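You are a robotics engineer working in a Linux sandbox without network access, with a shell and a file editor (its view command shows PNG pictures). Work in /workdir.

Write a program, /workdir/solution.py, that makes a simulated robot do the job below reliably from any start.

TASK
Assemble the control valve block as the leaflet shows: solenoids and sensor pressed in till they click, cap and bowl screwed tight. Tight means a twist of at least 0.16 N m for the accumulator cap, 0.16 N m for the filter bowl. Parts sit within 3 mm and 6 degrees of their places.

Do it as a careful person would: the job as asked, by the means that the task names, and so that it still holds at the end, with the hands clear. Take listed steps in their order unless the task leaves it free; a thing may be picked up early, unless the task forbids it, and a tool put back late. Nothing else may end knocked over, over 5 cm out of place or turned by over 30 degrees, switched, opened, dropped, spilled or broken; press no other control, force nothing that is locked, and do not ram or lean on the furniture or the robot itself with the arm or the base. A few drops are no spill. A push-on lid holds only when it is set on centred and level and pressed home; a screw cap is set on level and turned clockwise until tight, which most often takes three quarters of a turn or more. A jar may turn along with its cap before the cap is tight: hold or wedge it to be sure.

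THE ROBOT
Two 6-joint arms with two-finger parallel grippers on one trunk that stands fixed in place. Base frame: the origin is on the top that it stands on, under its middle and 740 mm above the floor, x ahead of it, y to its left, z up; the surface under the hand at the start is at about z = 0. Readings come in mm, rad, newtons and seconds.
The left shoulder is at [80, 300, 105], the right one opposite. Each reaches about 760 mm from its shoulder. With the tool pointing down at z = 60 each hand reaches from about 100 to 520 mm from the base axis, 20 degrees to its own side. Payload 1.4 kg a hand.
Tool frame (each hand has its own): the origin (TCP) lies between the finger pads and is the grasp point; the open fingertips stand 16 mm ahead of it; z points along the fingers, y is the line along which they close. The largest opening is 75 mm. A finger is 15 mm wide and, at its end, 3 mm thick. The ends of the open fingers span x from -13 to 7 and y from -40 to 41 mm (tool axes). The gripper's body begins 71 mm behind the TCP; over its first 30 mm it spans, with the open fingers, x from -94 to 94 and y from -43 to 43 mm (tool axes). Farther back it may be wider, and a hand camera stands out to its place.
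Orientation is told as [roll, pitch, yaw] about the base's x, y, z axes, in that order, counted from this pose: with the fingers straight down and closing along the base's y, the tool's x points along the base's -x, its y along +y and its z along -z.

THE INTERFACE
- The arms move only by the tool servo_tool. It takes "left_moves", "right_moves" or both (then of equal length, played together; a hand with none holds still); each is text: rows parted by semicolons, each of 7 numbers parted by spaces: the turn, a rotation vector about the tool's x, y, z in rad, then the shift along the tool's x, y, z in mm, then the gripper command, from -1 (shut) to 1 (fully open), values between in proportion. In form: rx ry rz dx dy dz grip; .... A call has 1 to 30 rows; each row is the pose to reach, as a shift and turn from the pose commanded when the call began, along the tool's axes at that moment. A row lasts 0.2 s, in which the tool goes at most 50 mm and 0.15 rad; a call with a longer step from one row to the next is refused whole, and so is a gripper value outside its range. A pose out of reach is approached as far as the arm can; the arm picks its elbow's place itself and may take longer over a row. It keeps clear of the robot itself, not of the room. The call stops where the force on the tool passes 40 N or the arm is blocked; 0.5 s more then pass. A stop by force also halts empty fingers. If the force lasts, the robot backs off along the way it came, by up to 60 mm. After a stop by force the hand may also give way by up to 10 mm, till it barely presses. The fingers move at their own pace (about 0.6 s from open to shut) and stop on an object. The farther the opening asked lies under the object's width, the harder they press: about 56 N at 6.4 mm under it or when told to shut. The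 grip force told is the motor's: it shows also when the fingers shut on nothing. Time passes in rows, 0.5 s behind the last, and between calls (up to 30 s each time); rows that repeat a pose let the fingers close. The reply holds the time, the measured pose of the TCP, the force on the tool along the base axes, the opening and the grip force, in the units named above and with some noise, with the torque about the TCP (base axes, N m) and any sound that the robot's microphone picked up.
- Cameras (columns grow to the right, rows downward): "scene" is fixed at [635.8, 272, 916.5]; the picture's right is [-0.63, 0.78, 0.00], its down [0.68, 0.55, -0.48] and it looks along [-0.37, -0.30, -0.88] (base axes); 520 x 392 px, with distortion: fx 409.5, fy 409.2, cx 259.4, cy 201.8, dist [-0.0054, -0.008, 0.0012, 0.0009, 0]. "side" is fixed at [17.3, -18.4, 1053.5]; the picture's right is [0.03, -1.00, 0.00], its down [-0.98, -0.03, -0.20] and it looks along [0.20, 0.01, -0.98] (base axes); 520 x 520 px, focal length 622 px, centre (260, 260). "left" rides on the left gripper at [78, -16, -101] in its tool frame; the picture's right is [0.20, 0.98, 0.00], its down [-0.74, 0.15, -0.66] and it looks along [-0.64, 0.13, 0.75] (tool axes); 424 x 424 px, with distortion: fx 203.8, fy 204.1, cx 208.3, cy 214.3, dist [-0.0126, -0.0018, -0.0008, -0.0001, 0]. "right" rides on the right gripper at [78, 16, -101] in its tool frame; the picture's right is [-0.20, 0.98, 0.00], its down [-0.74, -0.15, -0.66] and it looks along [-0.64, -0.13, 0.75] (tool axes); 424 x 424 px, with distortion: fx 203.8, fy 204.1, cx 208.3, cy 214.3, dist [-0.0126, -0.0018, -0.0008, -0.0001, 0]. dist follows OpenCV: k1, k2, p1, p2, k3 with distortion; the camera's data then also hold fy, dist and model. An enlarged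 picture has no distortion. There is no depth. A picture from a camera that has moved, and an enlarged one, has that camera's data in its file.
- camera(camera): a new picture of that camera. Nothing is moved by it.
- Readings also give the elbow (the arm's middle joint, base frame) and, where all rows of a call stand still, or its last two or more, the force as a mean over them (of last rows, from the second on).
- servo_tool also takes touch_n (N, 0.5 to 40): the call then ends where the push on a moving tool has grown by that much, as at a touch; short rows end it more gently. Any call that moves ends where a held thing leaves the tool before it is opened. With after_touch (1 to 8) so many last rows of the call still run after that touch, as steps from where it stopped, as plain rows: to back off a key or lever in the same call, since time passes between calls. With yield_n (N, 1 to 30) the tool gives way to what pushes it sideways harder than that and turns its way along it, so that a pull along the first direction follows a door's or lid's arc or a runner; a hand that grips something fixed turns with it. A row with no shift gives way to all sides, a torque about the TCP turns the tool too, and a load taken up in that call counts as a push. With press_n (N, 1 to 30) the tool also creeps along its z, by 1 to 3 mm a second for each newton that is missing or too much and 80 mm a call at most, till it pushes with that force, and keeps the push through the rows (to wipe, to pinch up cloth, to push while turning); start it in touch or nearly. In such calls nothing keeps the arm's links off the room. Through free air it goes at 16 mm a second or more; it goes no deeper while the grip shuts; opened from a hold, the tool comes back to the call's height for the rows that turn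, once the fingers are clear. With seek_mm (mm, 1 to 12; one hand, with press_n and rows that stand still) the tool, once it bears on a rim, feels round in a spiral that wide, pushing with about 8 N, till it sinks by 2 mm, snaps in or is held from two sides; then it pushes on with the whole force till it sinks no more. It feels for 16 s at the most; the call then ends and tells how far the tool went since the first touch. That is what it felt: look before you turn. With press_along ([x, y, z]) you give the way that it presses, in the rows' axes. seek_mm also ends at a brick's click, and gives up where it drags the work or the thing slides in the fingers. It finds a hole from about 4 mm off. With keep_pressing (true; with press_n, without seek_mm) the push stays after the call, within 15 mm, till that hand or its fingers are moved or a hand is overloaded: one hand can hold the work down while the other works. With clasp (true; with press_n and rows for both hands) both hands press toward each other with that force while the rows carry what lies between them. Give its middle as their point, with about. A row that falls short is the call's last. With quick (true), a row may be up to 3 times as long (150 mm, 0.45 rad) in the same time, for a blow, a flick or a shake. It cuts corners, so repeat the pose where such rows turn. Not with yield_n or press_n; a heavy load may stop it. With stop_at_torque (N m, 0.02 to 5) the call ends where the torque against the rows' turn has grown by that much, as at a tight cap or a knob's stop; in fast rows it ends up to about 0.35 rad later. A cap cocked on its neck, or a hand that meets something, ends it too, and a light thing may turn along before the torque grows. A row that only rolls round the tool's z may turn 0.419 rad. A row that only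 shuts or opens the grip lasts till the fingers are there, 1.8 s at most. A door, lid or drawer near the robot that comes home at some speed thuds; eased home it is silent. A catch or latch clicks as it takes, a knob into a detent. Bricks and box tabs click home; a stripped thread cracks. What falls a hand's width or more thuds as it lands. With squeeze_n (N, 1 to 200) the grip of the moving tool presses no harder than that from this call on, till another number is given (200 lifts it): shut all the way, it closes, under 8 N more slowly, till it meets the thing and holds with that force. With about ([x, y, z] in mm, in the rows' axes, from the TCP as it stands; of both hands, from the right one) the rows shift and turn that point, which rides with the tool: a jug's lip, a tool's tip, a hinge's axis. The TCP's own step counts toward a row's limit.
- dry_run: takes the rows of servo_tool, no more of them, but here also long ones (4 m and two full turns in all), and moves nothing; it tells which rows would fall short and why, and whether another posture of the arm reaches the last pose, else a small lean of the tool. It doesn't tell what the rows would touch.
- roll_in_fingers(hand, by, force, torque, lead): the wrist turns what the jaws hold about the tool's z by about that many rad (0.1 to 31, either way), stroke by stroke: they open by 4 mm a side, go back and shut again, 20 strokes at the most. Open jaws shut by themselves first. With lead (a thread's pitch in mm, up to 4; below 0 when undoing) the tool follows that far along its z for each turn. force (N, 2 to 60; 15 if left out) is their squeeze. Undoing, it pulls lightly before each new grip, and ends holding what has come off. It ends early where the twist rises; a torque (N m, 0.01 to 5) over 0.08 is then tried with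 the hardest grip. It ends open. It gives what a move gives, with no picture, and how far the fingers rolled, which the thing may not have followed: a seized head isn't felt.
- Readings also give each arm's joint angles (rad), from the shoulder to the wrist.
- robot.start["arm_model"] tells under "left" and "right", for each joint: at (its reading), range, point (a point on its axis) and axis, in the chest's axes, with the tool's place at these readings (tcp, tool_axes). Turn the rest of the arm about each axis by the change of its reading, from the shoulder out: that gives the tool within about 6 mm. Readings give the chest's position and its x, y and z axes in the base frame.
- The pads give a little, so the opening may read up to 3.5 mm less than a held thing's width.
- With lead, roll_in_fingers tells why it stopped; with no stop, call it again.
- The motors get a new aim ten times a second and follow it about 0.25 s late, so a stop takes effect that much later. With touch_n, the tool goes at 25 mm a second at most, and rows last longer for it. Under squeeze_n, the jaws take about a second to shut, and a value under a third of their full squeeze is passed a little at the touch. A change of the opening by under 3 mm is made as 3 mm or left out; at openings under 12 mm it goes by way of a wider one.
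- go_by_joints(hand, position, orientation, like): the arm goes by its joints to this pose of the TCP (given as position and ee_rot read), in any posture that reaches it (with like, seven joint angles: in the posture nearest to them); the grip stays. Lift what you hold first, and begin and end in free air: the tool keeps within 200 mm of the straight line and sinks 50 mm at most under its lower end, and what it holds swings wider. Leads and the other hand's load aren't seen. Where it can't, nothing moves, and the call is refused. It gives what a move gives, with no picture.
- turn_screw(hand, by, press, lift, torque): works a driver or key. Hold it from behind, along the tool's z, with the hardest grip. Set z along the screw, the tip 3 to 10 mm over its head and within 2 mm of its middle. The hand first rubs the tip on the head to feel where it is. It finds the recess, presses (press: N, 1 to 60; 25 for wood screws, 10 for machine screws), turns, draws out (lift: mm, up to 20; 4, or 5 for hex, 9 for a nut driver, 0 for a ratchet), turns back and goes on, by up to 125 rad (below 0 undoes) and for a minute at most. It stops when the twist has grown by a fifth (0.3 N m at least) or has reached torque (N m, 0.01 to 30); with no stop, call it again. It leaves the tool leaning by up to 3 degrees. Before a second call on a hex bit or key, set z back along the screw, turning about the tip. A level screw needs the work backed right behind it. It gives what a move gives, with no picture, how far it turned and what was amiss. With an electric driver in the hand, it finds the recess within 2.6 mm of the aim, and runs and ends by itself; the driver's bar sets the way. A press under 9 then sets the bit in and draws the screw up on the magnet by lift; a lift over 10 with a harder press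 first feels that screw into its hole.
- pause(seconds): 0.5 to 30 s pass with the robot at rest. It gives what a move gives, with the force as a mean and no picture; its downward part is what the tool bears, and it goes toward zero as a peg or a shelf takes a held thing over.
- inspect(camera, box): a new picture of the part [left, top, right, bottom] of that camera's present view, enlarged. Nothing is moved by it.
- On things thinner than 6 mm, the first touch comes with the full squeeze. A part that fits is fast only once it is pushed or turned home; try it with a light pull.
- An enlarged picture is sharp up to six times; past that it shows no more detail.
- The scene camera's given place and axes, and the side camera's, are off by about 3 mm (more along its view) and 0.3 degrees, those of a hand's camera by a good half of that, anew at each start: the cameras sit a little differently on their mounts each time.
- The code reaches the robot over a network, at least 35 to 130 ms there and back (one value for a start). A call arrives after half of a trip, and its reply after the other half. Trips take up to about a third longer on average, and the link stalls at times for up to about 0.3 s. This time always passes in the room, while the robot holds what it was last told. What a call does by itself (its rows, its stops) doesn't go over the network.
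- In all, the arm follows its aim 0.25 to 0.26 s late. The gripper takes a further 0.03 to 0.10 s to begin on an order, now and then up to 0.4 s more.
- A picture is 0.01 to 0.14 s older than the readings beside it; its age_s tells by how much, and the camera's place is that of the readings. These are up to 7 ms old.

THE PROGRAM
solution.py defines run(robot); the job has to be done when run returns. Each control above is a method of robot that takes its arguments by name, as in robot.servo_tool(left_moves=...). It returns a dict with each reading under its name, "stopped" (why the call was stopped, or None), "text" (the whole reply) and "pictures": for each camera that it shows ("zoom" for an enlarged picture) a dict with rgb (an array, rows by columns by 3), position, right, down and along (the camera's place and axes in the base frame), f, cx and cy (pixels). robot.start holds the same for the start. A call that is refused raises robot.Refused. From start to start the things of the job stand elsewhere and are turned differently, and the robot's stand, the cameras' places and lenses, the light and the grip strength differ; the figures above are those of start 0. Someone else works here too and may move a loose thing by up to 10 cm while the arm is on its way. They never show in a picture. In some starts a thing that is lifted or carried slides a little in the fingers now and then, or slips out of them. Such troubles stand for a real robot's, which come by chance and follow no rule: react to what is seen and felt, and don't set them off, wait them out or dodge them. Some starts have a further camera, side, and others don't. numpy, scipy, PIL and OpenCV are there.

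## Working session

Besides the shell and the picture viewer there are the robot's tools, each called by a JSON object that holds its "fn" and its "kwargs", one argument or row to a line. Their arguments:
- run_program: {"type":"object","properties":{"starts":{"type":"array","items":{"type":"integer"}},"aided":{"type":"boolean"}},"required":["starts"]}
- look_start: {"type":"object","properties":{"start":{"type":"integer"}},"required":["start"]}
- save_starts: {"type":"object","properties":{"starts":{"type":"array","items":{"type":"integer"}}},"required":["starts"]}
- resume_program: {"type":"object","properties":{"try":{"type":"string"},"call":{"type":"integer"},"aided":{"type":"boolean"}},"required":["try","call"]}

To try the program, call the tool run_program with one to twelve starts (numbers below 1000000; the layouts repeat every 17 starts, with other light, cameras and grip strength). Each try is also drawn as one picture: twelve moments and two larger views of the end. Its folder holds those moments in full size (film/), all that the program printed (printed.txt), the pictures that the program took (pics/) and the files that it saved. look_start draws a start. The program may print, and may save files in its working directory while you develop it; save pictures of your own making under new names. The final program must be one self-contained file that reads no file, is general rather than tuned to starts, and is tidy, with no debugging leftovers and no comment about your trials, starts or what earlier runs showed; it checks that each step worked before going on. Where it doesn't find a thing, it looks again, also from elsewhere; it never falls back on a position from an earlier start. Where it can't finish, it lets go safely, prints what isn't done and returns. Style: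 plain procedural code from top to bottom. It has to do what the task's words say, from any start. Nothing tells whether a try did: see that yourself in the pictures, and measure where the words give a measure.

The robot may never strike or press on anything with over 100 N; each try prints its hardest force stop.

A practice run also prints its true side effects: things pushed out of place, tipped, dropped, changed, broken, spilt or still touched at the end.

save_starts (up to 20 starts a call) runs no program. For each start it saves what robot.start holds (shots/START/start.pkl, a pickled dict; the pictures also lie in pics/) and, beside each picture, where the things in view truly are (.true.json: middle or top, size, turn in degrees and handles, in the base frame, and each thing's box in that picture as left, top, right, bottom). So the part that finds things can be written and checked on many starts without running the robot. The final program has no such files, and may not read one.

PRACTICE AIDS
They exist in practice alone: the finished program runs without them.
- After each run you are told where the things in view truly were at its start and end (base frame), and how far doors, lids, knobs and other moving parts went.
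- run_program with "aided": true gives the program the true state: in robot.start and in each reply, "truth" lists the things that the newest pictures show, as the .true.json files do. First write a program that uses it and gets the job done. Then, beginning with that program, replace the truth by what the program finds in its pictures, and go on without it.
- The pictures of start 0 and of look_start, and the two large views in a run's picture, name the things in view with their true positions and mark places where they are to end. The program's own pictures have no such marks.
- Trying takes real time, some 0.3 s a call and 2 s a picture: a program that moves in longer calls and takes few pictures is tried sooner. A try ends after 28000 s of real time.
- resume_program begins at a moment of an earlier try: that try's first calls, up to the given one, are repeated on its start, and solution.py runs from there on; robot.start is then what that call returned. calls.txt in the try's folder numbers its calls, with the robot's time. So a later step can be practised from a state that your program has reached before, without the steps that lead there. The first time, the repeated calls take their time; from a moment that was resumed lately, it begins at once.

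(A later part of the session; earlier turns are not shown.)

```bash
cd /workdir && cut -c1-190 runs/015_start3/notes.txt | awk '!/seat/ || c++%4==0'
```

```text
3    settle [ 1.09  1.58  0.91 -0.04 -0.47  0.34]
4    settle [ 0.55 -0.12 -0.13 -0.13  0.12  0.22]
5 gripped 38.0 [-0.04 -0.04 -0.01] [-0.4 -0.6 -0.1]
6 turn 0.20 lag [ 0.15  0.16 -0.34 -0.24  1.25 -7.17] [ 0.12 -0.15  0.03] [-1.4 -0.4  0.1] 38.0 None 
7 turn 0.40 lag [ 0.34  0.19 -0.26  1.14  0.19 -6.18] [ 0.06 -0.08  0.06] [-1.5  0.1 -0.1] 38.0 None 
8 turn 0.60 lag [  0.48   0.31  -0.09   0.    -0.2  -13.18] [-0.02  0.16  0.04] [0.1 0.6 0.7] 38.0 None 
9 turn 0.80 lag [  0.27   0.14   0.06   0.33  -3.54 -10.19] [0.01 0.2  0.04] [0.6 0.3 0.9] 38.0 None 
10 turn 1.00 lag [  0.38  -0.04   0.1    0.12  -4.27 -10.19] [-0.01  0.06  0.04] [-2.   0.8  0.8] 38.0 None 
11 turn 1.20 lag [ 0.28  0.06  0.03  0.   -5.44 -9.18] [ 0.07 -0.08  0.03] [ 0.3 -0.6 -0.7] 38.0 None 
12 turn 1.40 lag [ 0.15 -0.24  0.25 -2.43 -6.97 -8.17] [ 0.07 -0.26  0.02] [-0.5  0.4  1.3] 38.0 None 
13 turn 1.60 lag [ -0.04  -0.22   0.27  -5.01  -6.63 -15.16] [ 0.15 -0.1   0.05] [ 0.9 -1.1  0. ] 38.0 None 
14 turn 1.80 lag [ -0.08  -0.6    0.37  -7.21  -6.06 -13.14] [ 0.14 -0.07  0.04] [ 0.8 -1.3  0.9] 38.0 None 
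15 turn 2.00 lag [ -0.18  -0.66   0.58  -4.82  -2.31 -15.1 ] [ 0.14 -0.03  0.06] [ 1.5 -1.8  0.2] 38.0 None 
16 turn 2.20 lag [ -0.27  -0.87   0.59  -5.77  -1.56 -16.1 ] [ 0.2  -0.29  0.04] [ 0.  -0.8 -0.2] 38.0 None 
17 turn 2.40 lag [ 0.08 -0.36  0.82 -1.24 -0.99 -8.07] [ 0.06 -0.04  0.01] [-2.   1.6 -0.2] 38.0 None 
20 seat cap [-0.17  0.65  2.91] [-0.25  0.15] share 0.96 142
22    settle [-0.62 -0.14 -0.32  0.09  0.09  0.04]
23 gripped 38.4 [-0.1  -0.32  0.06] [-2.6  0.   0.8]
24 turn 2.60 lag [  0.45  -0.26  -0.12   1.79  -2.5  -11.25] [ 0.09 -0.07  0.06] [-1.8 -1.2 -0.1] 38.4 None 
25 turn 2.80 lag [  0.44   0.05   0.05   3.28  -1.06 -17.28] [0.16 0.06 0.05] [-0.9 -0.4  0.3] 38.4 None 
26 turn 3.00 lag [  0.51   0.08   0.01   2.16   0.21 -10.28] [-0.07  0.07  0.04] [ 0.6 -0.1  0.8] 38.4 None 
27 turn 3.20 lag [ -0.01  -0.89   0.06   3.47  -1.41 -14.28] [0.23 0.01 0.05] [-2.8 -1.6 -0.1] 38.4 None 
28 turn 3.40 lag [  0.6   -0.48   0.1    3.59  -2.77 -10.27] [ 0.14 -0.07  0.08] [-2.8 -0.6 -0.4] 38.4 None 
29 turn 3.60 lag [  0.41  -0.18   0.34   1.51   1.41 -11.22] [0.11 0.15 0.06] [-0.8  0.4  0.4] 38.4 None 
30 turn 3.80 lag [  0.38  -0.28   0.36   0.95   0.37 -12.2 ] [ 0.06 -0.22  0.08] [-1.9 -0.9 -0.1] 38.4 None 
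31 turn 4.00 lag [  0.4   -0.48   0.38  -0.86  -2.28 -13.2 ] [0.21 0.03 0.02] [-2.4 -0.5 -0.7] 38.4 None 
32 turn 4.20 lag [ -0.23  -0.67   0.39   0.13  -0.84 -11.17] [0.22 0.08 0.03] [ 1.6 -2.4  0. ] 38.4 None 
33 turn 4.40 lag [ -0.05  -0.62   0.5   -2.    -3.39 -11.17] [ 0.02 -0.15  0.04] [-0.3  0.  -1.1] 38.4 None 
34 turn 4.60 lag [  0.04  -0.42   0.82  -5.07  -3.52 -18.18] [-0.09 -0.32  0.05] [-0.1  0.6 -0.4] 38.4 None 
35 turn 4.80 lag [ -0.11  -0.68   0.95  -2.95  -0.99 -20.17] [-0.01 -0.59 -0.01] [-1.3  0.9  0. ] 38.4 None 
38 seat cap [-0.16  0.65  2.2 ] [-0.2   0.13] share 0.95 140
40    settle [ 0.17 -0.07 -0.81 -0.07  0.07  0.16]
41 gripped 38.0 [ 0.02  0.04 -0.03] [ 0.4 -0.2  1. ]
42 turn 5.00 lag [  0.25  -0.2   -0.72   3.46  -1.29 -13.3 ] [ 0.21 -0.07  0.05] [-1.7 -0.5  0. ] 38.0 None 
43 turn 5.20 lag [  0.63   0.31  -0.64   2.46   0.73 -21.31] [0.4  0.27 0.03] [ 0.  -0.4  1.5] 38.0 None 
44 turn 5.40 lag [  0.98  -0.26  -0.59   3.97   1.79 -20.32] [0.24 0.25 0.06] [-0.4 -0.7 -0.9] 38.0 None 
45 turn 5.60 lag [  0.97  -0.43  -0.53   3.43   0.67 -21.3 ] [0.23 0.18 0.09] [-0.4 -2.  -0.5] 38.0 None 
46 turn 5.62 lag [  1.13  -0.22  -0.64   3.25   0.28 -15.3 ] [0.15 0.   0.04] [ 0.5  0.8 -0.6] 38.0 None 
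47 turn 5.82 lag [  1.02  -0.22  -0.29   0.96  -6.68 -16.33] [ 0.15 -0.19  0.05] [-1.4 -0.3 -0.4] 38.0 None 
48 turn 6.02 lag [  0.73  -0.62  -0.37   2.91  -6.81 -13.31] [ 0.31 -0.11  0.03] [ 0.3 -1.9  1.4] 38.0 None 
49 turn 6.22 lag [  0.99  -0.54  -0.24  -1.01  -6.9  -14.29] [-0.02 -0.04  0.09] [-3.   2.  -0.1] 38.0 None 
50 turn 6.24 lag [  1.03  -0.76  -0.15   0.39  -8.22 -14.29] [ 0.19 -0.11  0.03] [-2.6 -0.9  0.1] 38.0 None 
51 turn 6.44 lag [  0.76  -0.58  -0.13   0.23  -4.18 -14.23] [0.22 0.07 0.07] [ 0.5 -0.9  0.5] 38.0 None 
52 turn 6.64 lag [  0.2   -0.96  -0.12  -1.68  -2.36 -26.22] [0.29 0.18 0.14] [ 3.1 -3.4  1.7] 38.0 None 
53 turn 6.66 lag [  0.43  -0.81   0.08  -1.35  -3.42 -25.21] [0.17 0.03 0.18] [-1.3  0.2  0.7] 38.0 None 
54 turn 6.68 lag [  0.35  -0.84  -0.03  -1.01  -4.47 -28.21] [ 0.02 -0.26  0.15] [-0.5  0.2 -1.1] 38.0 None 
55 turn 6.70 lag [  0.68  -0.89   0.06  -2.32  -2.98 -30.22] [0.06 0.02 0.18] [-2.3 -0.2 -0.4] 38.0 None 
56 turn 6.72 lag [  0.41  -1.03  -0.05  -2.54  -3.2  -31.22] [-0.01 -0.21  0.17] [-1.   0.8 -0.5] 38.0 None 
57 turn 6.74 lag [  0.54  -0.98   0.04  -1.05  -2.46 -30.2 ] [0.23 0.01 0.26] [-1.1 -0.3 -0.6] 38.0 None 
58 turn 6.76 lag [  0.36  -0.91   0.04  -1.22  -2.63 -36.2 ] [ 0.12 -0.3   0.26] [-1.6  0.3  0.1] 38.0 None 
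59 turn 6.78 lag [  0.38  -0.75   0.03  -1.41  -2.82 -40.2 ] [-0.03 -0.24  0.17] [-0.2  0.4 -0.5] 38.0 None 
60 turn 6.80 lag [  0.34  -0.73  -0.38  -0.4    0.77 -29.2 ] [0.05 0.3  0.27] [ 4.3 -2.1  1.6] 38.0 None 
61 turn 6.82 lag [  0.44  -0.85  -0.29  -2.75  -1.5  -40.21] [-0.08 -0.02  0.23] [ 0.7  0.8 -0.9] 38.0 None 
62 turn 6.84 lag [  0.46  -0.89  -0.3   -2.12  -3.52 -41.2 ] [-0.05 -0.27  0.29] [ 0.3  0.9 -0.6] 38.0 None 
63 turn 6.86 lag [  0.38  -0.83  -0.3   -4.2   -4.5  -42.22] [-0.04 -0.28  0.25] [-0.9  0.1  0.7] 38.0 None 
64 turn 6.88 lag [  0.32  -0.8   -0.21  -2.3    0.41 -38.21] [0.06 0.16 0.26] [ 1.8 -0.5  1.5] 38.0 None 
65 turn 6.90 lag [  0.34  -0.84  -0.21  -2.41   0.26 -45.21] [-0.1  -0.07  0.34] [0.4 0.7 0.3] 38.0 None 
66 turn 6.92 lag [  0.34  -0.88  -0.23  -3.75  -2.45 -48.21] [-0.05 -0.24  0.24] [0.5 0.6 0.7] 38.0 None 
67 turn 6.94 lag [  0.18  -0.74  -0.23  -4.38   1.37 -43.23] [0.11 0.15 0.28] [ 1.4 -0.3  0.7] 38.0 None 
68 turn 6.96 lag [  0.29  -0.9   -0.24  -4.89  -1.03 -41.22] [-0.08 -0.14  0.24] [1.  0.1 0.9] 38.0 None 
69 turn 6.98 lag [  0.25  -0.87  -0.24   0.76   3.49 -40.2 ] [0.11 0.24 0.27] [ 3.7 -0.3  2.1] 38.0 None 
70 turn 7.00 lag [  0.24  -0.9   -0.16  -0.43  -0.09 -46.19] [ 0.01 -0.16  0.28] [ 1.2  0.4 -0.5] 38.0 None 
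71 turn 7.02 lag [  0.25  -0.9   -0.25  -0.96   1.81 -64.21] [ 0.03 -0.05  0.43] [0.8 0.3 0.3] 38.0 None 
72 turn 7.04 lag [  0.25  -0.91  -0.25  -0.96   1.79 -82.21] [0.01 0.15 0.61] [ 1.6 -0.1  0.9] 38.0 None 
73 turn 7.06 lag [  0.39  -0.74  -0.35   3.16   5.68 -95.21] [-0.09  0.39  0.94] [ 4.2 -0.7  1.1] 38.0 None 
74 turn 7.08 lag [   0.59   -1.06   -0.26    2.19    5.31 -106.21] [-0.06  0.02  0.86] [0.  1.2 0.4] 38.0 None 
75 turn 7.10 lag [   0.5    -1.09   -0.36    3.56    3.37 -116.19] [ 0.   -0.11  0.85] [ 0.   0.1 -0.4] 38.0 None 
76 turn 7.12 lag [  0.43  -0.51   0.03   5.22   3.   -94.18] [ 0.12 -0.26  0.69] [-0.7 -0.6 -0.6] 38.0 None 
77 turn 7.14 lag [  0.45   0.01  -0.28   5.29   0.48 -83.16] [ 0.   -0.15  0.55] [-1.5  0.5  0.7] 38.0 None 
78 turn 7.16 lag [  0.11   0.4   -0.28  10.44   4.4  -69.18] [ 0.06 -0.18  0.52] [ 0.5 -1.7  0.8] 38.0 None 
79 turn 7.18 lag [ -0.2    0.47  -0.29   4.2    5.48 -75.22] [-0.01 -0.07  0.63] [ 2.  -0.1  1.9] 38.0 None 
80 turn 7.20 lag [ -0.     0.75  -0.19   6.56   1.51 -87.17] [ 0.04 -0.22  0.75] [-1.1 -0.7  0.8] 38.0 None 
83 seat cap [-0.16  0.69  1.59] [-0.27  0.19] share 0.97 144
85    settle [-0.08  1.03  0.74 -0.08 -0.12  0.04]
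86    settle [ 0.23  0.53  0.13 -0.04 -0.08 -0.07]
87 gripped 38.0 [ 0.    0.06 -0.02] [ 0.  -0.2  0.8]
88 turn 7.40 lag [  -0.18    0.34    0.06    0.48  -15.13 -107.16] [ 0.02 -0.26  0.98] [-2.7 -0.3 -0.7] 38.0 None 
89 turn 7.42 lag [  -0.25    0.16   -0.15    3.24  -12.69 -118.21] [0.18 0.05 0.92] [-1.  -2.6 -0.4] 38.0 None 
90 turn 7.44 lag [  -0.78   -0.27   -0.06    3.68   -9.84 -100.25] [0.14 0.15 0.75] [-0.4 -1.7  1. ] 38.0 None 
91 turn 7.46 lag [ -0.44   0.08   0.04   2.47 -10.81 -94.24] [ 0.   -0.04  0.78] [-1.7  0.7  0.2] 38.0 None 
92 turn 7.48 lag [ -0.29   0.33  -0.06   3.45 -11.37 -89.25] [ 0.01 -0.06  0.68] [-1.   1.2 -0.7] 38.0 None 
93 turn 7.50 lag [ -0.16   0.35  -0.16   5.94 -12.1  -94.27] [ 0.06 -0.03  0.83] [-1.5 -0.7  0.2] 38.0 None 
94 turn 7.52 lag [ -0.32   0.29  -0.17   7.22 -11.35 -94.3 ] [ 0.05 -0.03  0.75] [-1.4 -0.6  0.3] 38.0 None 
95 turn 7.54 lag [ -0.49   0.02  -0.17   6.89 -11.7  -97.3 ] [0.14 0.14 0.72] [-0.3 -0.3  1.3] 38.0 None 
96 turn 7.56 lag [ -0.55  -0.05  -0.28   8.24 -11.   -99.33] [0.13 0.06 0.74] [-0.1 -0.2  0.4] 38.4 None 
97 turn 7.58 lag [ -0.81  -0.21  -0.28   4.58  -9.89 -97.3 ] [0.09 0.02 0.73] [-1.6 -0.6  0.2] 38.4 None 
98 turn 7.60 lag [  -0.98   -0.39   -0.28    5.7   -10.5  -104.31] [0.16 0.04 0.74] [-0.7  0.3 -0.6] 38.4 None 
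99 turn 7.62 lag [ -1.12  -0.55  -0.3    7.43  -8.67 -98.35] [0.03 0.13 0.77] [1.1 0.5 1.8] 38.4 None 
100 turn 7.64 lag [ -1.48  -0.72  -0.11   6.15  -5.06 -99.34] [0.08 0.05 0.69] [ 0.4 -0.1  2.4] 38.4 None 
101 turn 7.66 lag [ -1.62  -0.69  -0.51   4.55  -2.77 -98.34] [-0.03 -0.02  0.73] [0.9 1.1 0.3] 38.4 None 
102 turn 7.68 lag [ -1.95  -0.85  -0.62   2.57   0.36 -88.32] [0.18 0.12 0.77] [ 2.4 -1.4  0. ] 38.4 None 
103 turn 7.70 lag [ -2.32  -1.13  -0.23   1.66   1.94 -93.32] [0.14 0.08 0.74] [ 2.7 -1.2 -0.1] 38.0 None 
104 turn 7.72 lag [ -2.38  -1.3   -0.13   0.48  -0.95 -92.31] [0.11 0.1  0.69] [-1.1 -0.2 -0.3] 38.0 None 
105 turn 7.74 lag [ -2.62  -1.37  -0.13  -0.45   0.6  -88.31] [0.11 0.07 0.62] [-0.4 -0.2  0.3] 38.0 None 
106 turn 7.76 lag [ -2.58  -1.35  -0.14   1.31   1.07 -90.31] [-0.07 -0.01  0.68] [-0.8  0.9 -0.3] 38.0 None 
107 turn 7.78 lag [ -3.05  -1.33  -0.34   1.56  -0.08 -96.32] [0.05 0.07 0.8 ] [-1.5  1.1 -0.8] 38.0 None 
108 turn 7.80 lag [  -3.14   -1.32   -0.33    0.89   -1.43 -110.31] [ 0.   -0.06  0.88] [-1.1  0.1  0.3] 38.0 None 
109 turn 7.82 lag [  -3.3    -1.21   -0.35    2.71    2.13 -117.32] [0.1  0.05 0.9 ] [0.1 0.9 0.1] 38.0 None 
110 turn 7.84 lag [  -3.46   -1.29   -0.24    0.97    0.32 -117.31] [0.1  0.04 0.95] [-0.3  0.   0.3] 38.0 None 
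111 turn 7.86 lag [  -3.72   -1.27   -0.25    2.53    1.62 -124.32] [0.18 0.06 0.96] [-0.1 -0.1  0.7] 38.0 None 
112 turn 7.88 lag [  -4.17   -1.05   -0.55    4.62    0.87 -126.33] [0.18 0.09 1.08] [ 1.5 -0.3 -0.2] 38.0 None 
113 turn 7.90 lag [  -4.23   -1.23   -0.45    0.81   -1.34 -125.32] [0.13 0.03 1.  ] [-0.7 -1.1  0.3] 38.0 None 
114 turn 7.92 lag [  -4.19   -1.22   -0.56   -0.2     2.35 -129.3 ] [-0.09 -0.03  1.04] [-0.4  0.1  0.7] 38.0 None 
115 turn 7.94 lag [  -4.69   -1.29   -0.57   -1.35    6.81 -115.28] [0.06 0.07 0.85] [-0.5 -1.3 -0.4] 38.0 None 
116 turn 7.96 lag [ -5.64  -1.45  -0.5    2.84  10.82 -82.26] [0.34 0.18 0.6 ] [-1.2 -0.5  0.4] 38.0 None 
117 turn 7.98 lag [ -5.82  -1.54  -0.5    4.2    8.78 -90.27] [0.28 0.09 0.68] [ 0.  -0.9 -0.9] 38.0 None 
118 turn 8.00 lag [ -6.16  -1.34  -0.4   -2.59  14.72 -91.25] [0.06 0.04 0.75] [1.4 0.9 2.5] 38.0 None 
119 turn 8.02 lag [ -5.83  -1.23  -0.5    1.76  13.01 -99.24] [0.2  0.05 0.72] [-0.2 -1.1  0.6] 38.0 None 
120 turn 8.04 lag [ -5.05  -0.92  -0.61   1.85  12.61 -87.24] [-0.03  0.04  0.69] [-1.7 -0.2  0.2] 38.0 None 
121 turn 8.06 lag [  -4.74   -0.91   -0.71    0.03   11.41 -100.25] [ 0.07 -0.01  0.87] [-0.3  0.   0.3] 38.0 None 
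122 turn 8.08 lag [  -4.7    -0.61   -0.51    1.1    11.22 -101.25] [ 0.02 -0.04  0.75] [-2.8 -0.2  0. ] 38.0 None 
123 turn 8.10 lag [  -5.47   -0.6    -0.61    0.24    9.04 -110.26] [-0.03  0.1   0.88] [ 3.3 -0.6  1.7] 38.0 None 
124 turn 8.12 lag [  -5.32   -0.5    -0.61    0.26   10.82 -113.25] [0.03 0.04 0.89] [1.3 0.1 0.7] 38.0 None 
125 turn 8.14 lag [  -5.89   -0.69   -0.62    2.35   11.6  -121.24] [0.25 0.11 0.91] [ 3.  -0.7  1.2] 38.0 None 
126 turn 8.16 lag [ -6.65  -0.49  -0.44   3.64  17.86 -97.19] [0.18 0.07 0.73] [ 2.5 -0.7  1.7] 37.6 None 
127 turn 8.18 lag [  -6.9    -0.48   -0.54    2.95   19.61 -100.18] [-0.05  0.04  0.87] [ 4.  -0.4  1.7] 37.6 None 
128 turn 8.20 lag [  -6.77   -0.28   -0.45    4.96   16.24 -104.19] [0.15 0.02 0.74] [-0.8  0.2  0.8] 37.6 None 
129 turn 8.22 lag [ -7.33   0.42  -0.56   5.76  21.39 -77.14] [0.07 0.11 0.61] [-1.3  1.3  0.4] 37.6 None 
130 turn 8.24 lag [ -7.69   0.41  -0.57   6.38  24.1  -86.12] [0.25 0.12 0.81] [ 0.3 -0.8 -0.3] 37.6 None 
131 turn 8.26 lag [ -7.87   0.21  -0.77   6.8   24.87 -98.11] [0.13 0.18 0.84] [ 1.4 -1.3  1. ] 37.6 None 
132 turn 8.28 lag [ -8.69   0.79  -0.59   9.53  30.44 -58.05] [0.14 0.1  0.32] [ 0.8 -1.2  2.3] 37.2 None 
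133 turn 8.30 lag [ -9.39   1.18  -0.7    9.89  33.85 -47.03] [0.03 0.03 0.41] [ 1.1 -0.2  2.5] 36.8 None 
134 turn 8.32 lag [ -9.64   1.38  -0.8    9.61  34.65 -51.04] [ 0.09 -0.04  0.41] [ 1.  -1.2  1.2] 36.8 None 
135 turn 8.34 lag [-10.01   1.57  -0.9    7.18  35.02 -56.09] [ 0.09 -0.02  0.5 ] [ 3.1 -1.4  0.3] 36.8 None 
136 turn 8.36 lag [-10.06   1.46  -0.8    8.2   36.58 -60.08] [0.11 0.05 0.45] [ 2.4 -0.8  1.7] 36.8 None 
137 turn 8.38 lag [-10.22   1.75  -0.81  10.18  37.93 -69.04] [0.08 0.05 0.54] [ 1.7 -0.1 -0.2] 36.4 None 
138    !! stopped in row 1 (left hand): the held thing left the tool; the commanded pose is now the measured one True  0.0 [-0.6 -0.5 -0.3]
138 turn 8.40 lag [-26.13   6.85  -1.63  36.56  98.67 -13.43] [-0.04 -0.04 -0.02] [-0.6 -0.5 -0.3] 0.0 stopped in row 1 (left hand): the held thing left the tool; the commanded pose is now t
139    !! None True  0.0 [ 5.6 -1.5  0.7]
139 turn 8.60 lag [-22.66   7.31  -2.05  36.63  93.54  -2.42] [0.04 0.06 0.02] [ 5.6 -1.5  0.7] 0.0 None 
140    !! None True  0.0 [ 9.3 -4.   2. ]
140 turn 8.80 lag [-21.32   8.46  -1.88  34.84  88.75  13.68] [0.03 0.02 0.04] [ 9.3 -4.   2. ] 0.0 None 
141    !! None True  0.0 [ 8.4 -2.9  1.7]
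141 turn 9.00 lag [-19.94   9.43  -1.7   35.49  88.89  11.92] [-0.07 -0.05  0.03] [ 8.4 -2.9  1.7] 0.0 None 
142    !! None True  0.0 [11.7 -5.3  2. ]
142 turn 9.20 lag [-18.82   9.44  -1.37  35.97  72.21  23.16] [ 0.   -0.05  0.  ] [11.7 -5.3  2. ] 0.0 None 
143    !! None True  0.0 [16.  -8.2  1.5]
143 turn 9.40 lag [-17.23   9.9   -1.51  40.09  64.04  24.14] [ 0.02  0.03 -0.02] [16.  -8.2  1.5] 0.0 None 
144    !! None True  0.0 [14.3 -6.   1. ]
144 turn 9.60 lag [ -16.55   10.09   -1.11   46.69   67.07 -110.14] [-0.05 -0.13  0.02] [14.3 -6.   1. ] 0.0 None 
145    !! stopped in row 2 (left hand): the arm was blocked (hand on something outside); the commanded pose is now the measured one True  48.4 [-1.1  0.2  0.7]
147 seat cap [-0.1   0.23  2.01] [-0.72 -0.9 ] share 0.32 53
148    !! None True  48.8 [ 2.8 -2.4 -0.5]
149    settle [ 3.18 -5.49  0.01 -0.49 -0.44 -0.3 ]
150    settle [ 3.06 -3.08  0.15 -0.82 -0.82 -0.01]
151    settle [ 1.79 -1.77  0.33 -0.54 -0.4   0.05]
152    settle [ 0.93 -0.56  0.02 -0.08 -0.13  0.21]
153 gripped 38.0 [-0.02  0.09 -0.07] [1.6 0.2 0.1]
154 turn 9.80 lag [   0.02    0.21   -0.25   -0.55  -10.71 -118.2 ] [ 0.02 -0.06  0.98] [-0.6 -1.4 -0.5] 38.0 None 
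155 turn 9.82 lag [  -0.06    0.33   -0.15    2.07  -11.01 -130.22] [0.11 0.02 1.05] [-2.3 -0.8  0.4] 38.0 None 
156 turn 9.84 lag [  -0.47   -0.29    0.12    0.23   -2.31 -108.28] [0.12 0.05 0.8 ] [-2.3 -0.8  0.2] 38.0 None 
157 turn 9.86 lag [  -0.65   -0.33   -0.06    2.56  -10.74 -101.24] [ 0.05 -0.02  0.76] [-1.6  0.1  0. ] 38.0 None 
158 turn 9.88 lag [  -0.61   -0.2    -0.07    3.45   -7.61 -105.28] [-0.08 -0.06  0.81] [-0.5 -0.5 -0.5] 38.0 None 
159 turn 9.90 lag [ -0.66  -0.46  -0.08   3.1   -8.   -99.28] [-0.06 -0.09  0.83] [-2.4  0.   0.5] 38.0 None 
160 turn 9.92 lag [ -1.01  -0.61  -0.18   0.77  -7.3  -93.27] [-0.01 -0.12  0.73] [-2.1 -0.2 -0.2] 38.4 None 
161 turn 9.94 lag [ -0.88  -0.69  -0.08  -3.34  -5.23 -98.26] [-0.19 -0.18  0.79] [-3.3  1.1 -0.1] 38.4 None 
162 turn 9.96 lag [ -1.24  -0.75  -0.09   0.02  -5.55 -97.28] [-0.13 -0.3   0.88] [-4.3  0.  -0.5] 38.4 None 
163 turn 9.98 lag [  -1.52   -0.83   -0.18   -1.35   -7.57 -105.26] [ 0.07 -0.02  0.82] [-1.1 -0.4 -0.2] 38.4 None 
164 turn 10.00 lag [  -1.78   -1.     -0.19   -0.9    -5.08 -106.28] [-0.14 -0.32  0.95] [-3.7  1.4 -0.1] 38.4 None 
165 turn 10.02 lag [  -1.92   -1.06   -0.21    1.39   -1.68 -105.31] [0.11 0.05 0.77] [-0.1 -0.9 -0.1] 38.4 None 
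166 turn 10.04 lag [  -2.18   -1.12   -0.2     0.33   -4.69 -100.3 ] [-0.01 -0.07  0.79] [-1.2  0.7  0.3] 38.4 None 
167 turn 10.06 lag [  -2.36   -1.11   -0.2     1.09   -6.6  -110.3 ] [ 0.05 -0.1   0.81] [-1.3 -0.8  0.1] 38.4 None 
168 turn 10.08 lag [ -1.79  -0.66  -0.2    0.64  -7.02 -95.3 ] [-0.17 -0.2   0.85] [-2.7  1.3  0.1] 38.4 None 
169 turn 10.10 lag [ -2.24  -0.83  -0.21  -0.47  -5.48 -94.3 ] [ 0.   -0.03  0.69] [-1.8 -0.1 -0.2] 38.0 None 
170 turn 10.12 lag [ -2.48  -0.8   -0.31  -2.31  -2.07 -92.29] [-0.03 -0.11  0.6 ] [-1.1  0.7  1. ] 38.0 None 
171 turn 10.14 lag [ -2.44  -1.18  -0.22  -2.84  -1.32 -94.29] [ 0.03 -0.03  0.77] [-2.1 -0.8  0. ] 38.0 None 
172 turn 10.16 lag [ -1.88  -0.75  -0.33  -1.89   1.   -88.3 ] [-0.14 -0.1   0.8 ] [-3.  -0.1 -0.4] 38.0 None 
173 turn 10.18 lag [ -2.06  -0.74  -0.33  -1.94   0.91 -99.3 ] [0.06 0.03 0.76] [-0.3  0.7  0.1] 38.0 None 
174 turn 10.20 lag [  -2.42   -0.72   -0.24   -1.73    2.95 -104.3 ] [0.05 0.09 0.92] [-0.9  1.6  0. ] 38.0 None 
175 turn 10.22 lag [  -2.49   -0.91   -0.24   -0.82    3.11 -111.3 ] [0.02 0.   0.88] [-1.4  0.5 -0.2] 38.0 None 
176 turn 10.24 lag [  -2.66   -0.9    -0.24   -0.85    2.99 -121.3 ] [ 0.03 -0.05  0.93] [-0.8 -0.1  0.2] 38.0 None 
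177 turn 10.26 lag [  -3.13   -0.88   -0.25   -0.47    5.03 -129.3 ] [0.13 0.02 1.03] [-1.3  0.2  0.3] 38.0 None 
178 turn 10.28 lag [  -3.38   -0.76   -0.25   -0.79    5.74 -128.29] [-0.07  0.08  0.87] [0.4 1.3 1. ] 38.0 None 
179 turn 10.30 lag [  -3.52   -1.14   -0.65   -2.55    4.05 -125.29] [-0.08 -0.03  1.01] [ 1.4  1.1 -0.2] 38.0 None 
180 turn 10.32 lag [  -3.58   -0.72   -0.66   -0.65    4.32 -129.3 ] [ 0.06 -0.03  1.1 ] [ 0.6 -0.4  0.6] 38.0 None 
181 turn 10.34 lag [  -3.02   -0.8    -0.67   -0.95    4.99 -121.29] [-0.05 -0.04  0.95] [-0.7  1.2  0.4] 38.0 None 
182 turn 10.36 lag [  -3.44   -0.98   -0.58    0.27    8.92 -115.28] [0.12 0.12 0.8 ] [-0.2  0.2 -0.5] 38.0 None 
183 turn 10.38 lag [ -3.85  -0.85  -0.48  -1.35   5.17 -92.29] [ 0.16 -0.04  0.68] [-1.8  0.1 -0.8] 38.0 None 
184 turn 10.40 lag [ -4.57  -0.83  -0.49  -1.57   5.8  -82.28] [0.12 0.02 0.59] [-0.6  0.9  0.4] 38.0 None 
185 turn 10.42 lag [ -4.54  -0.53  -0.49  -0.56   5.81 -93.28] [0.09 0.04 0.77] [-1.   0.4 -0.5] 38.0 None 
186 turn 10.44 lag [ -4.9   -0.82  -0.49  -1.74   7.5  -96.28] [0.12 0.06 0.7 ] [0.3 0.3 0.6] 38.0 None 
187 turn 10.46 lag [  -4.85   -0.71   -0.5    -2.85    9.27 -100.27] [-0.14 -0.05  0.8 ] [-0.5  0.4  0.9] 38.0 None 
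188 turn 10.48 lag [  -4.92   -0.71   -0.6    -3.89   11.14 -110.26] [-0.15 -0.05  0.96] [3.1 0.7 1.6] 38.0 None 
189 turn 10.50 lag [  -4.99   -0.71   -0.6    -4.85   12.   -116.26] [-0.16 -0.11  0.92] [0.6 0.6 0.8] 38.0 None 
190 turn 10.52 lag [  -5.04   -0.4    -0.51    0.27   10.92 -120.25] [ 0.16 -0.06  1.02] [-2.8 -0.7 -0.2] 38.0 None 
191 turn 10.54 lag [  -5.57   -0.39   -0.72    0.35   13.58 -116.24] [ 0.11 -0.01  0.86] [-0.4  0.2 -1.2] 38.0 None 
192 turn 10.56 lag [  -5.65   -0.39   -0.73    2.48   13.39 -127.23] [0.27 0.1  0.92] [ 0.9 -0.6 -0.6] 38.0 None 
193 turn 10.58 lag [  -6.13   -0.38   -0.43   -1.39   13.97 -100.24] [-0.1  -0.18  0.93] [-2.8  1.1 -0.1] 37.6 None 
194 turn 10.60 lag [  -6.31    0.02   -0.64    2.87   15.59 -115.21] [-0.07  0.    0.91] [1.7 0.1 1.2] 37.6 None 
195 turn 10.62 lag [ -7.34   0.42  -0.56   3.66  20.64 -77.17] [0.09 0.17 0.47] [3.6 0.7 1.7] 37.6 None 
196 turn 10.64 lag [ -7.52   0.22  -0.46   3.9   20.46 -88.17] [0.09 0.11 0.67] [1.1 0.  1. ] 37.6 None 
197 turn 10.66 lag [ -7.59   0.31  -0.46   2.41  22.55 -99.18] [0.04 0.11 0.74] [ 1.9 -0.2  1.5] 37.6 None 
198 turn 10.68 lag [  -8.25    0.41   -0.57    4.81   22.99 -107.15] [0.09 0.12 0.87] [ 2.4 -0.1  1.7] 37.6 None 
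199 turn 10.70 lag [ -9.13   1.19  -0.78   5.07  31.   -57.12] [0.18 0.03 0.33] [ 3.7 -1.8  2.1] 36.8 None 
200 turn 10.72 lag [ -9.27   1.28  -0.59   4.04  32.97 -54.14] [0.02 0.03 0.41] [ 2.  -0.3  2.2] 36.8 None 
201 turn 10.74 lag [ -9.34   1.27  -0.59   2.56  33.19 -59.17] [-0.01  0.01  0.49] [-1.   0.7 -0.6] 36.8 None 
202 turn 10.76 lag [ -9.78   1.36  -0.5    5.49  34.29 -62.13] [-0.16  0.06  0.39] [-0.8  0.3  0.1] 36.8 None 
203 turn 10.78 lag [ -9.94   1.66  -0.5    8.15  34.42 -69.09] [-0.04  0.01  0.52] [ 1.4  0.5 -0.7] 36.4 None 
204    !! stopped in row 1 (left hand): the held thing left the tool; the commanded pose is now the measured one True  0.0 [-0.8 -0.2 -0.3]
204 turn 10.80 lag [-27.81   5.45  -1.22  26.47 106.12 -13.06] [ 0.   -0.02  0.01] [-0.8 -0.2 -0.3] 0.0 stopped in row 1 (left hand): the held thing left the tool; the commanded pose is now 
205    !! None True  0.0 [ 5.  -1.3  2.1]
205 turn 11.00 lag [-23.13   5.93  -1.45  24.16  90.6   -7.83] [ 0.   -0.03 -0.01] [ 5.  -1.3  2.1] 0.0 None 
206    !! None True  0.0 [ 7.7 -2.6  1.5]
206 turn 11.20 lag [-21.7    7.24  -1.38  34.92  91.32  18.55] [0.01 0.   0.04] [ 7.7 -2.6  1.5] 0.0 None 
207    !! None True  0.0 [10.8 -2.9  1.8]
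207 turn 11.40 lag [-20.5    8.64  -1.12  29.67  81.96  17.18] [-0.05 -0.07  0.03] [10.8 -2.9  1.8] 0.0 None 
208    !! None True  0.0 [13.9 -4.2 -1.2]
208 turn 11.60 lag [-19.1    9.53  -1.06  35.6   77.56  20.92] [-0.05 -0.02 -0.01] [13.9 -4.2 -1.2] 0.0 None 
209    !! None True  0.0 [17.2 -6.  -0.5]
209 turn 11.80 lag [-17.41  10.08  -1.2   40.86  69.27  23.91] [-0.02 -0.08 -0.01] [17.2 -6.  -0.5] 0.0 None 
210    !! None True  0.0 [18.2 -6.  -1.2]
210 turn 12.00 lag [ -17.04    9.91   -1.2    45.89   72.36 -120.3 ] [ 0.   -0.01 -0.05] [18.2 -6.  -1.2] 0.0 None 
211    !! stopped in row 1 (left hand): the arm was blocked (hand on something outside); the commanded pose is now the measured one True  48.8 [-1.2  1.7 -0.2]
213 seat cap [-0.28 -0.01  2.3 ] [ 0.37 -0.18] share 0.28 46
```

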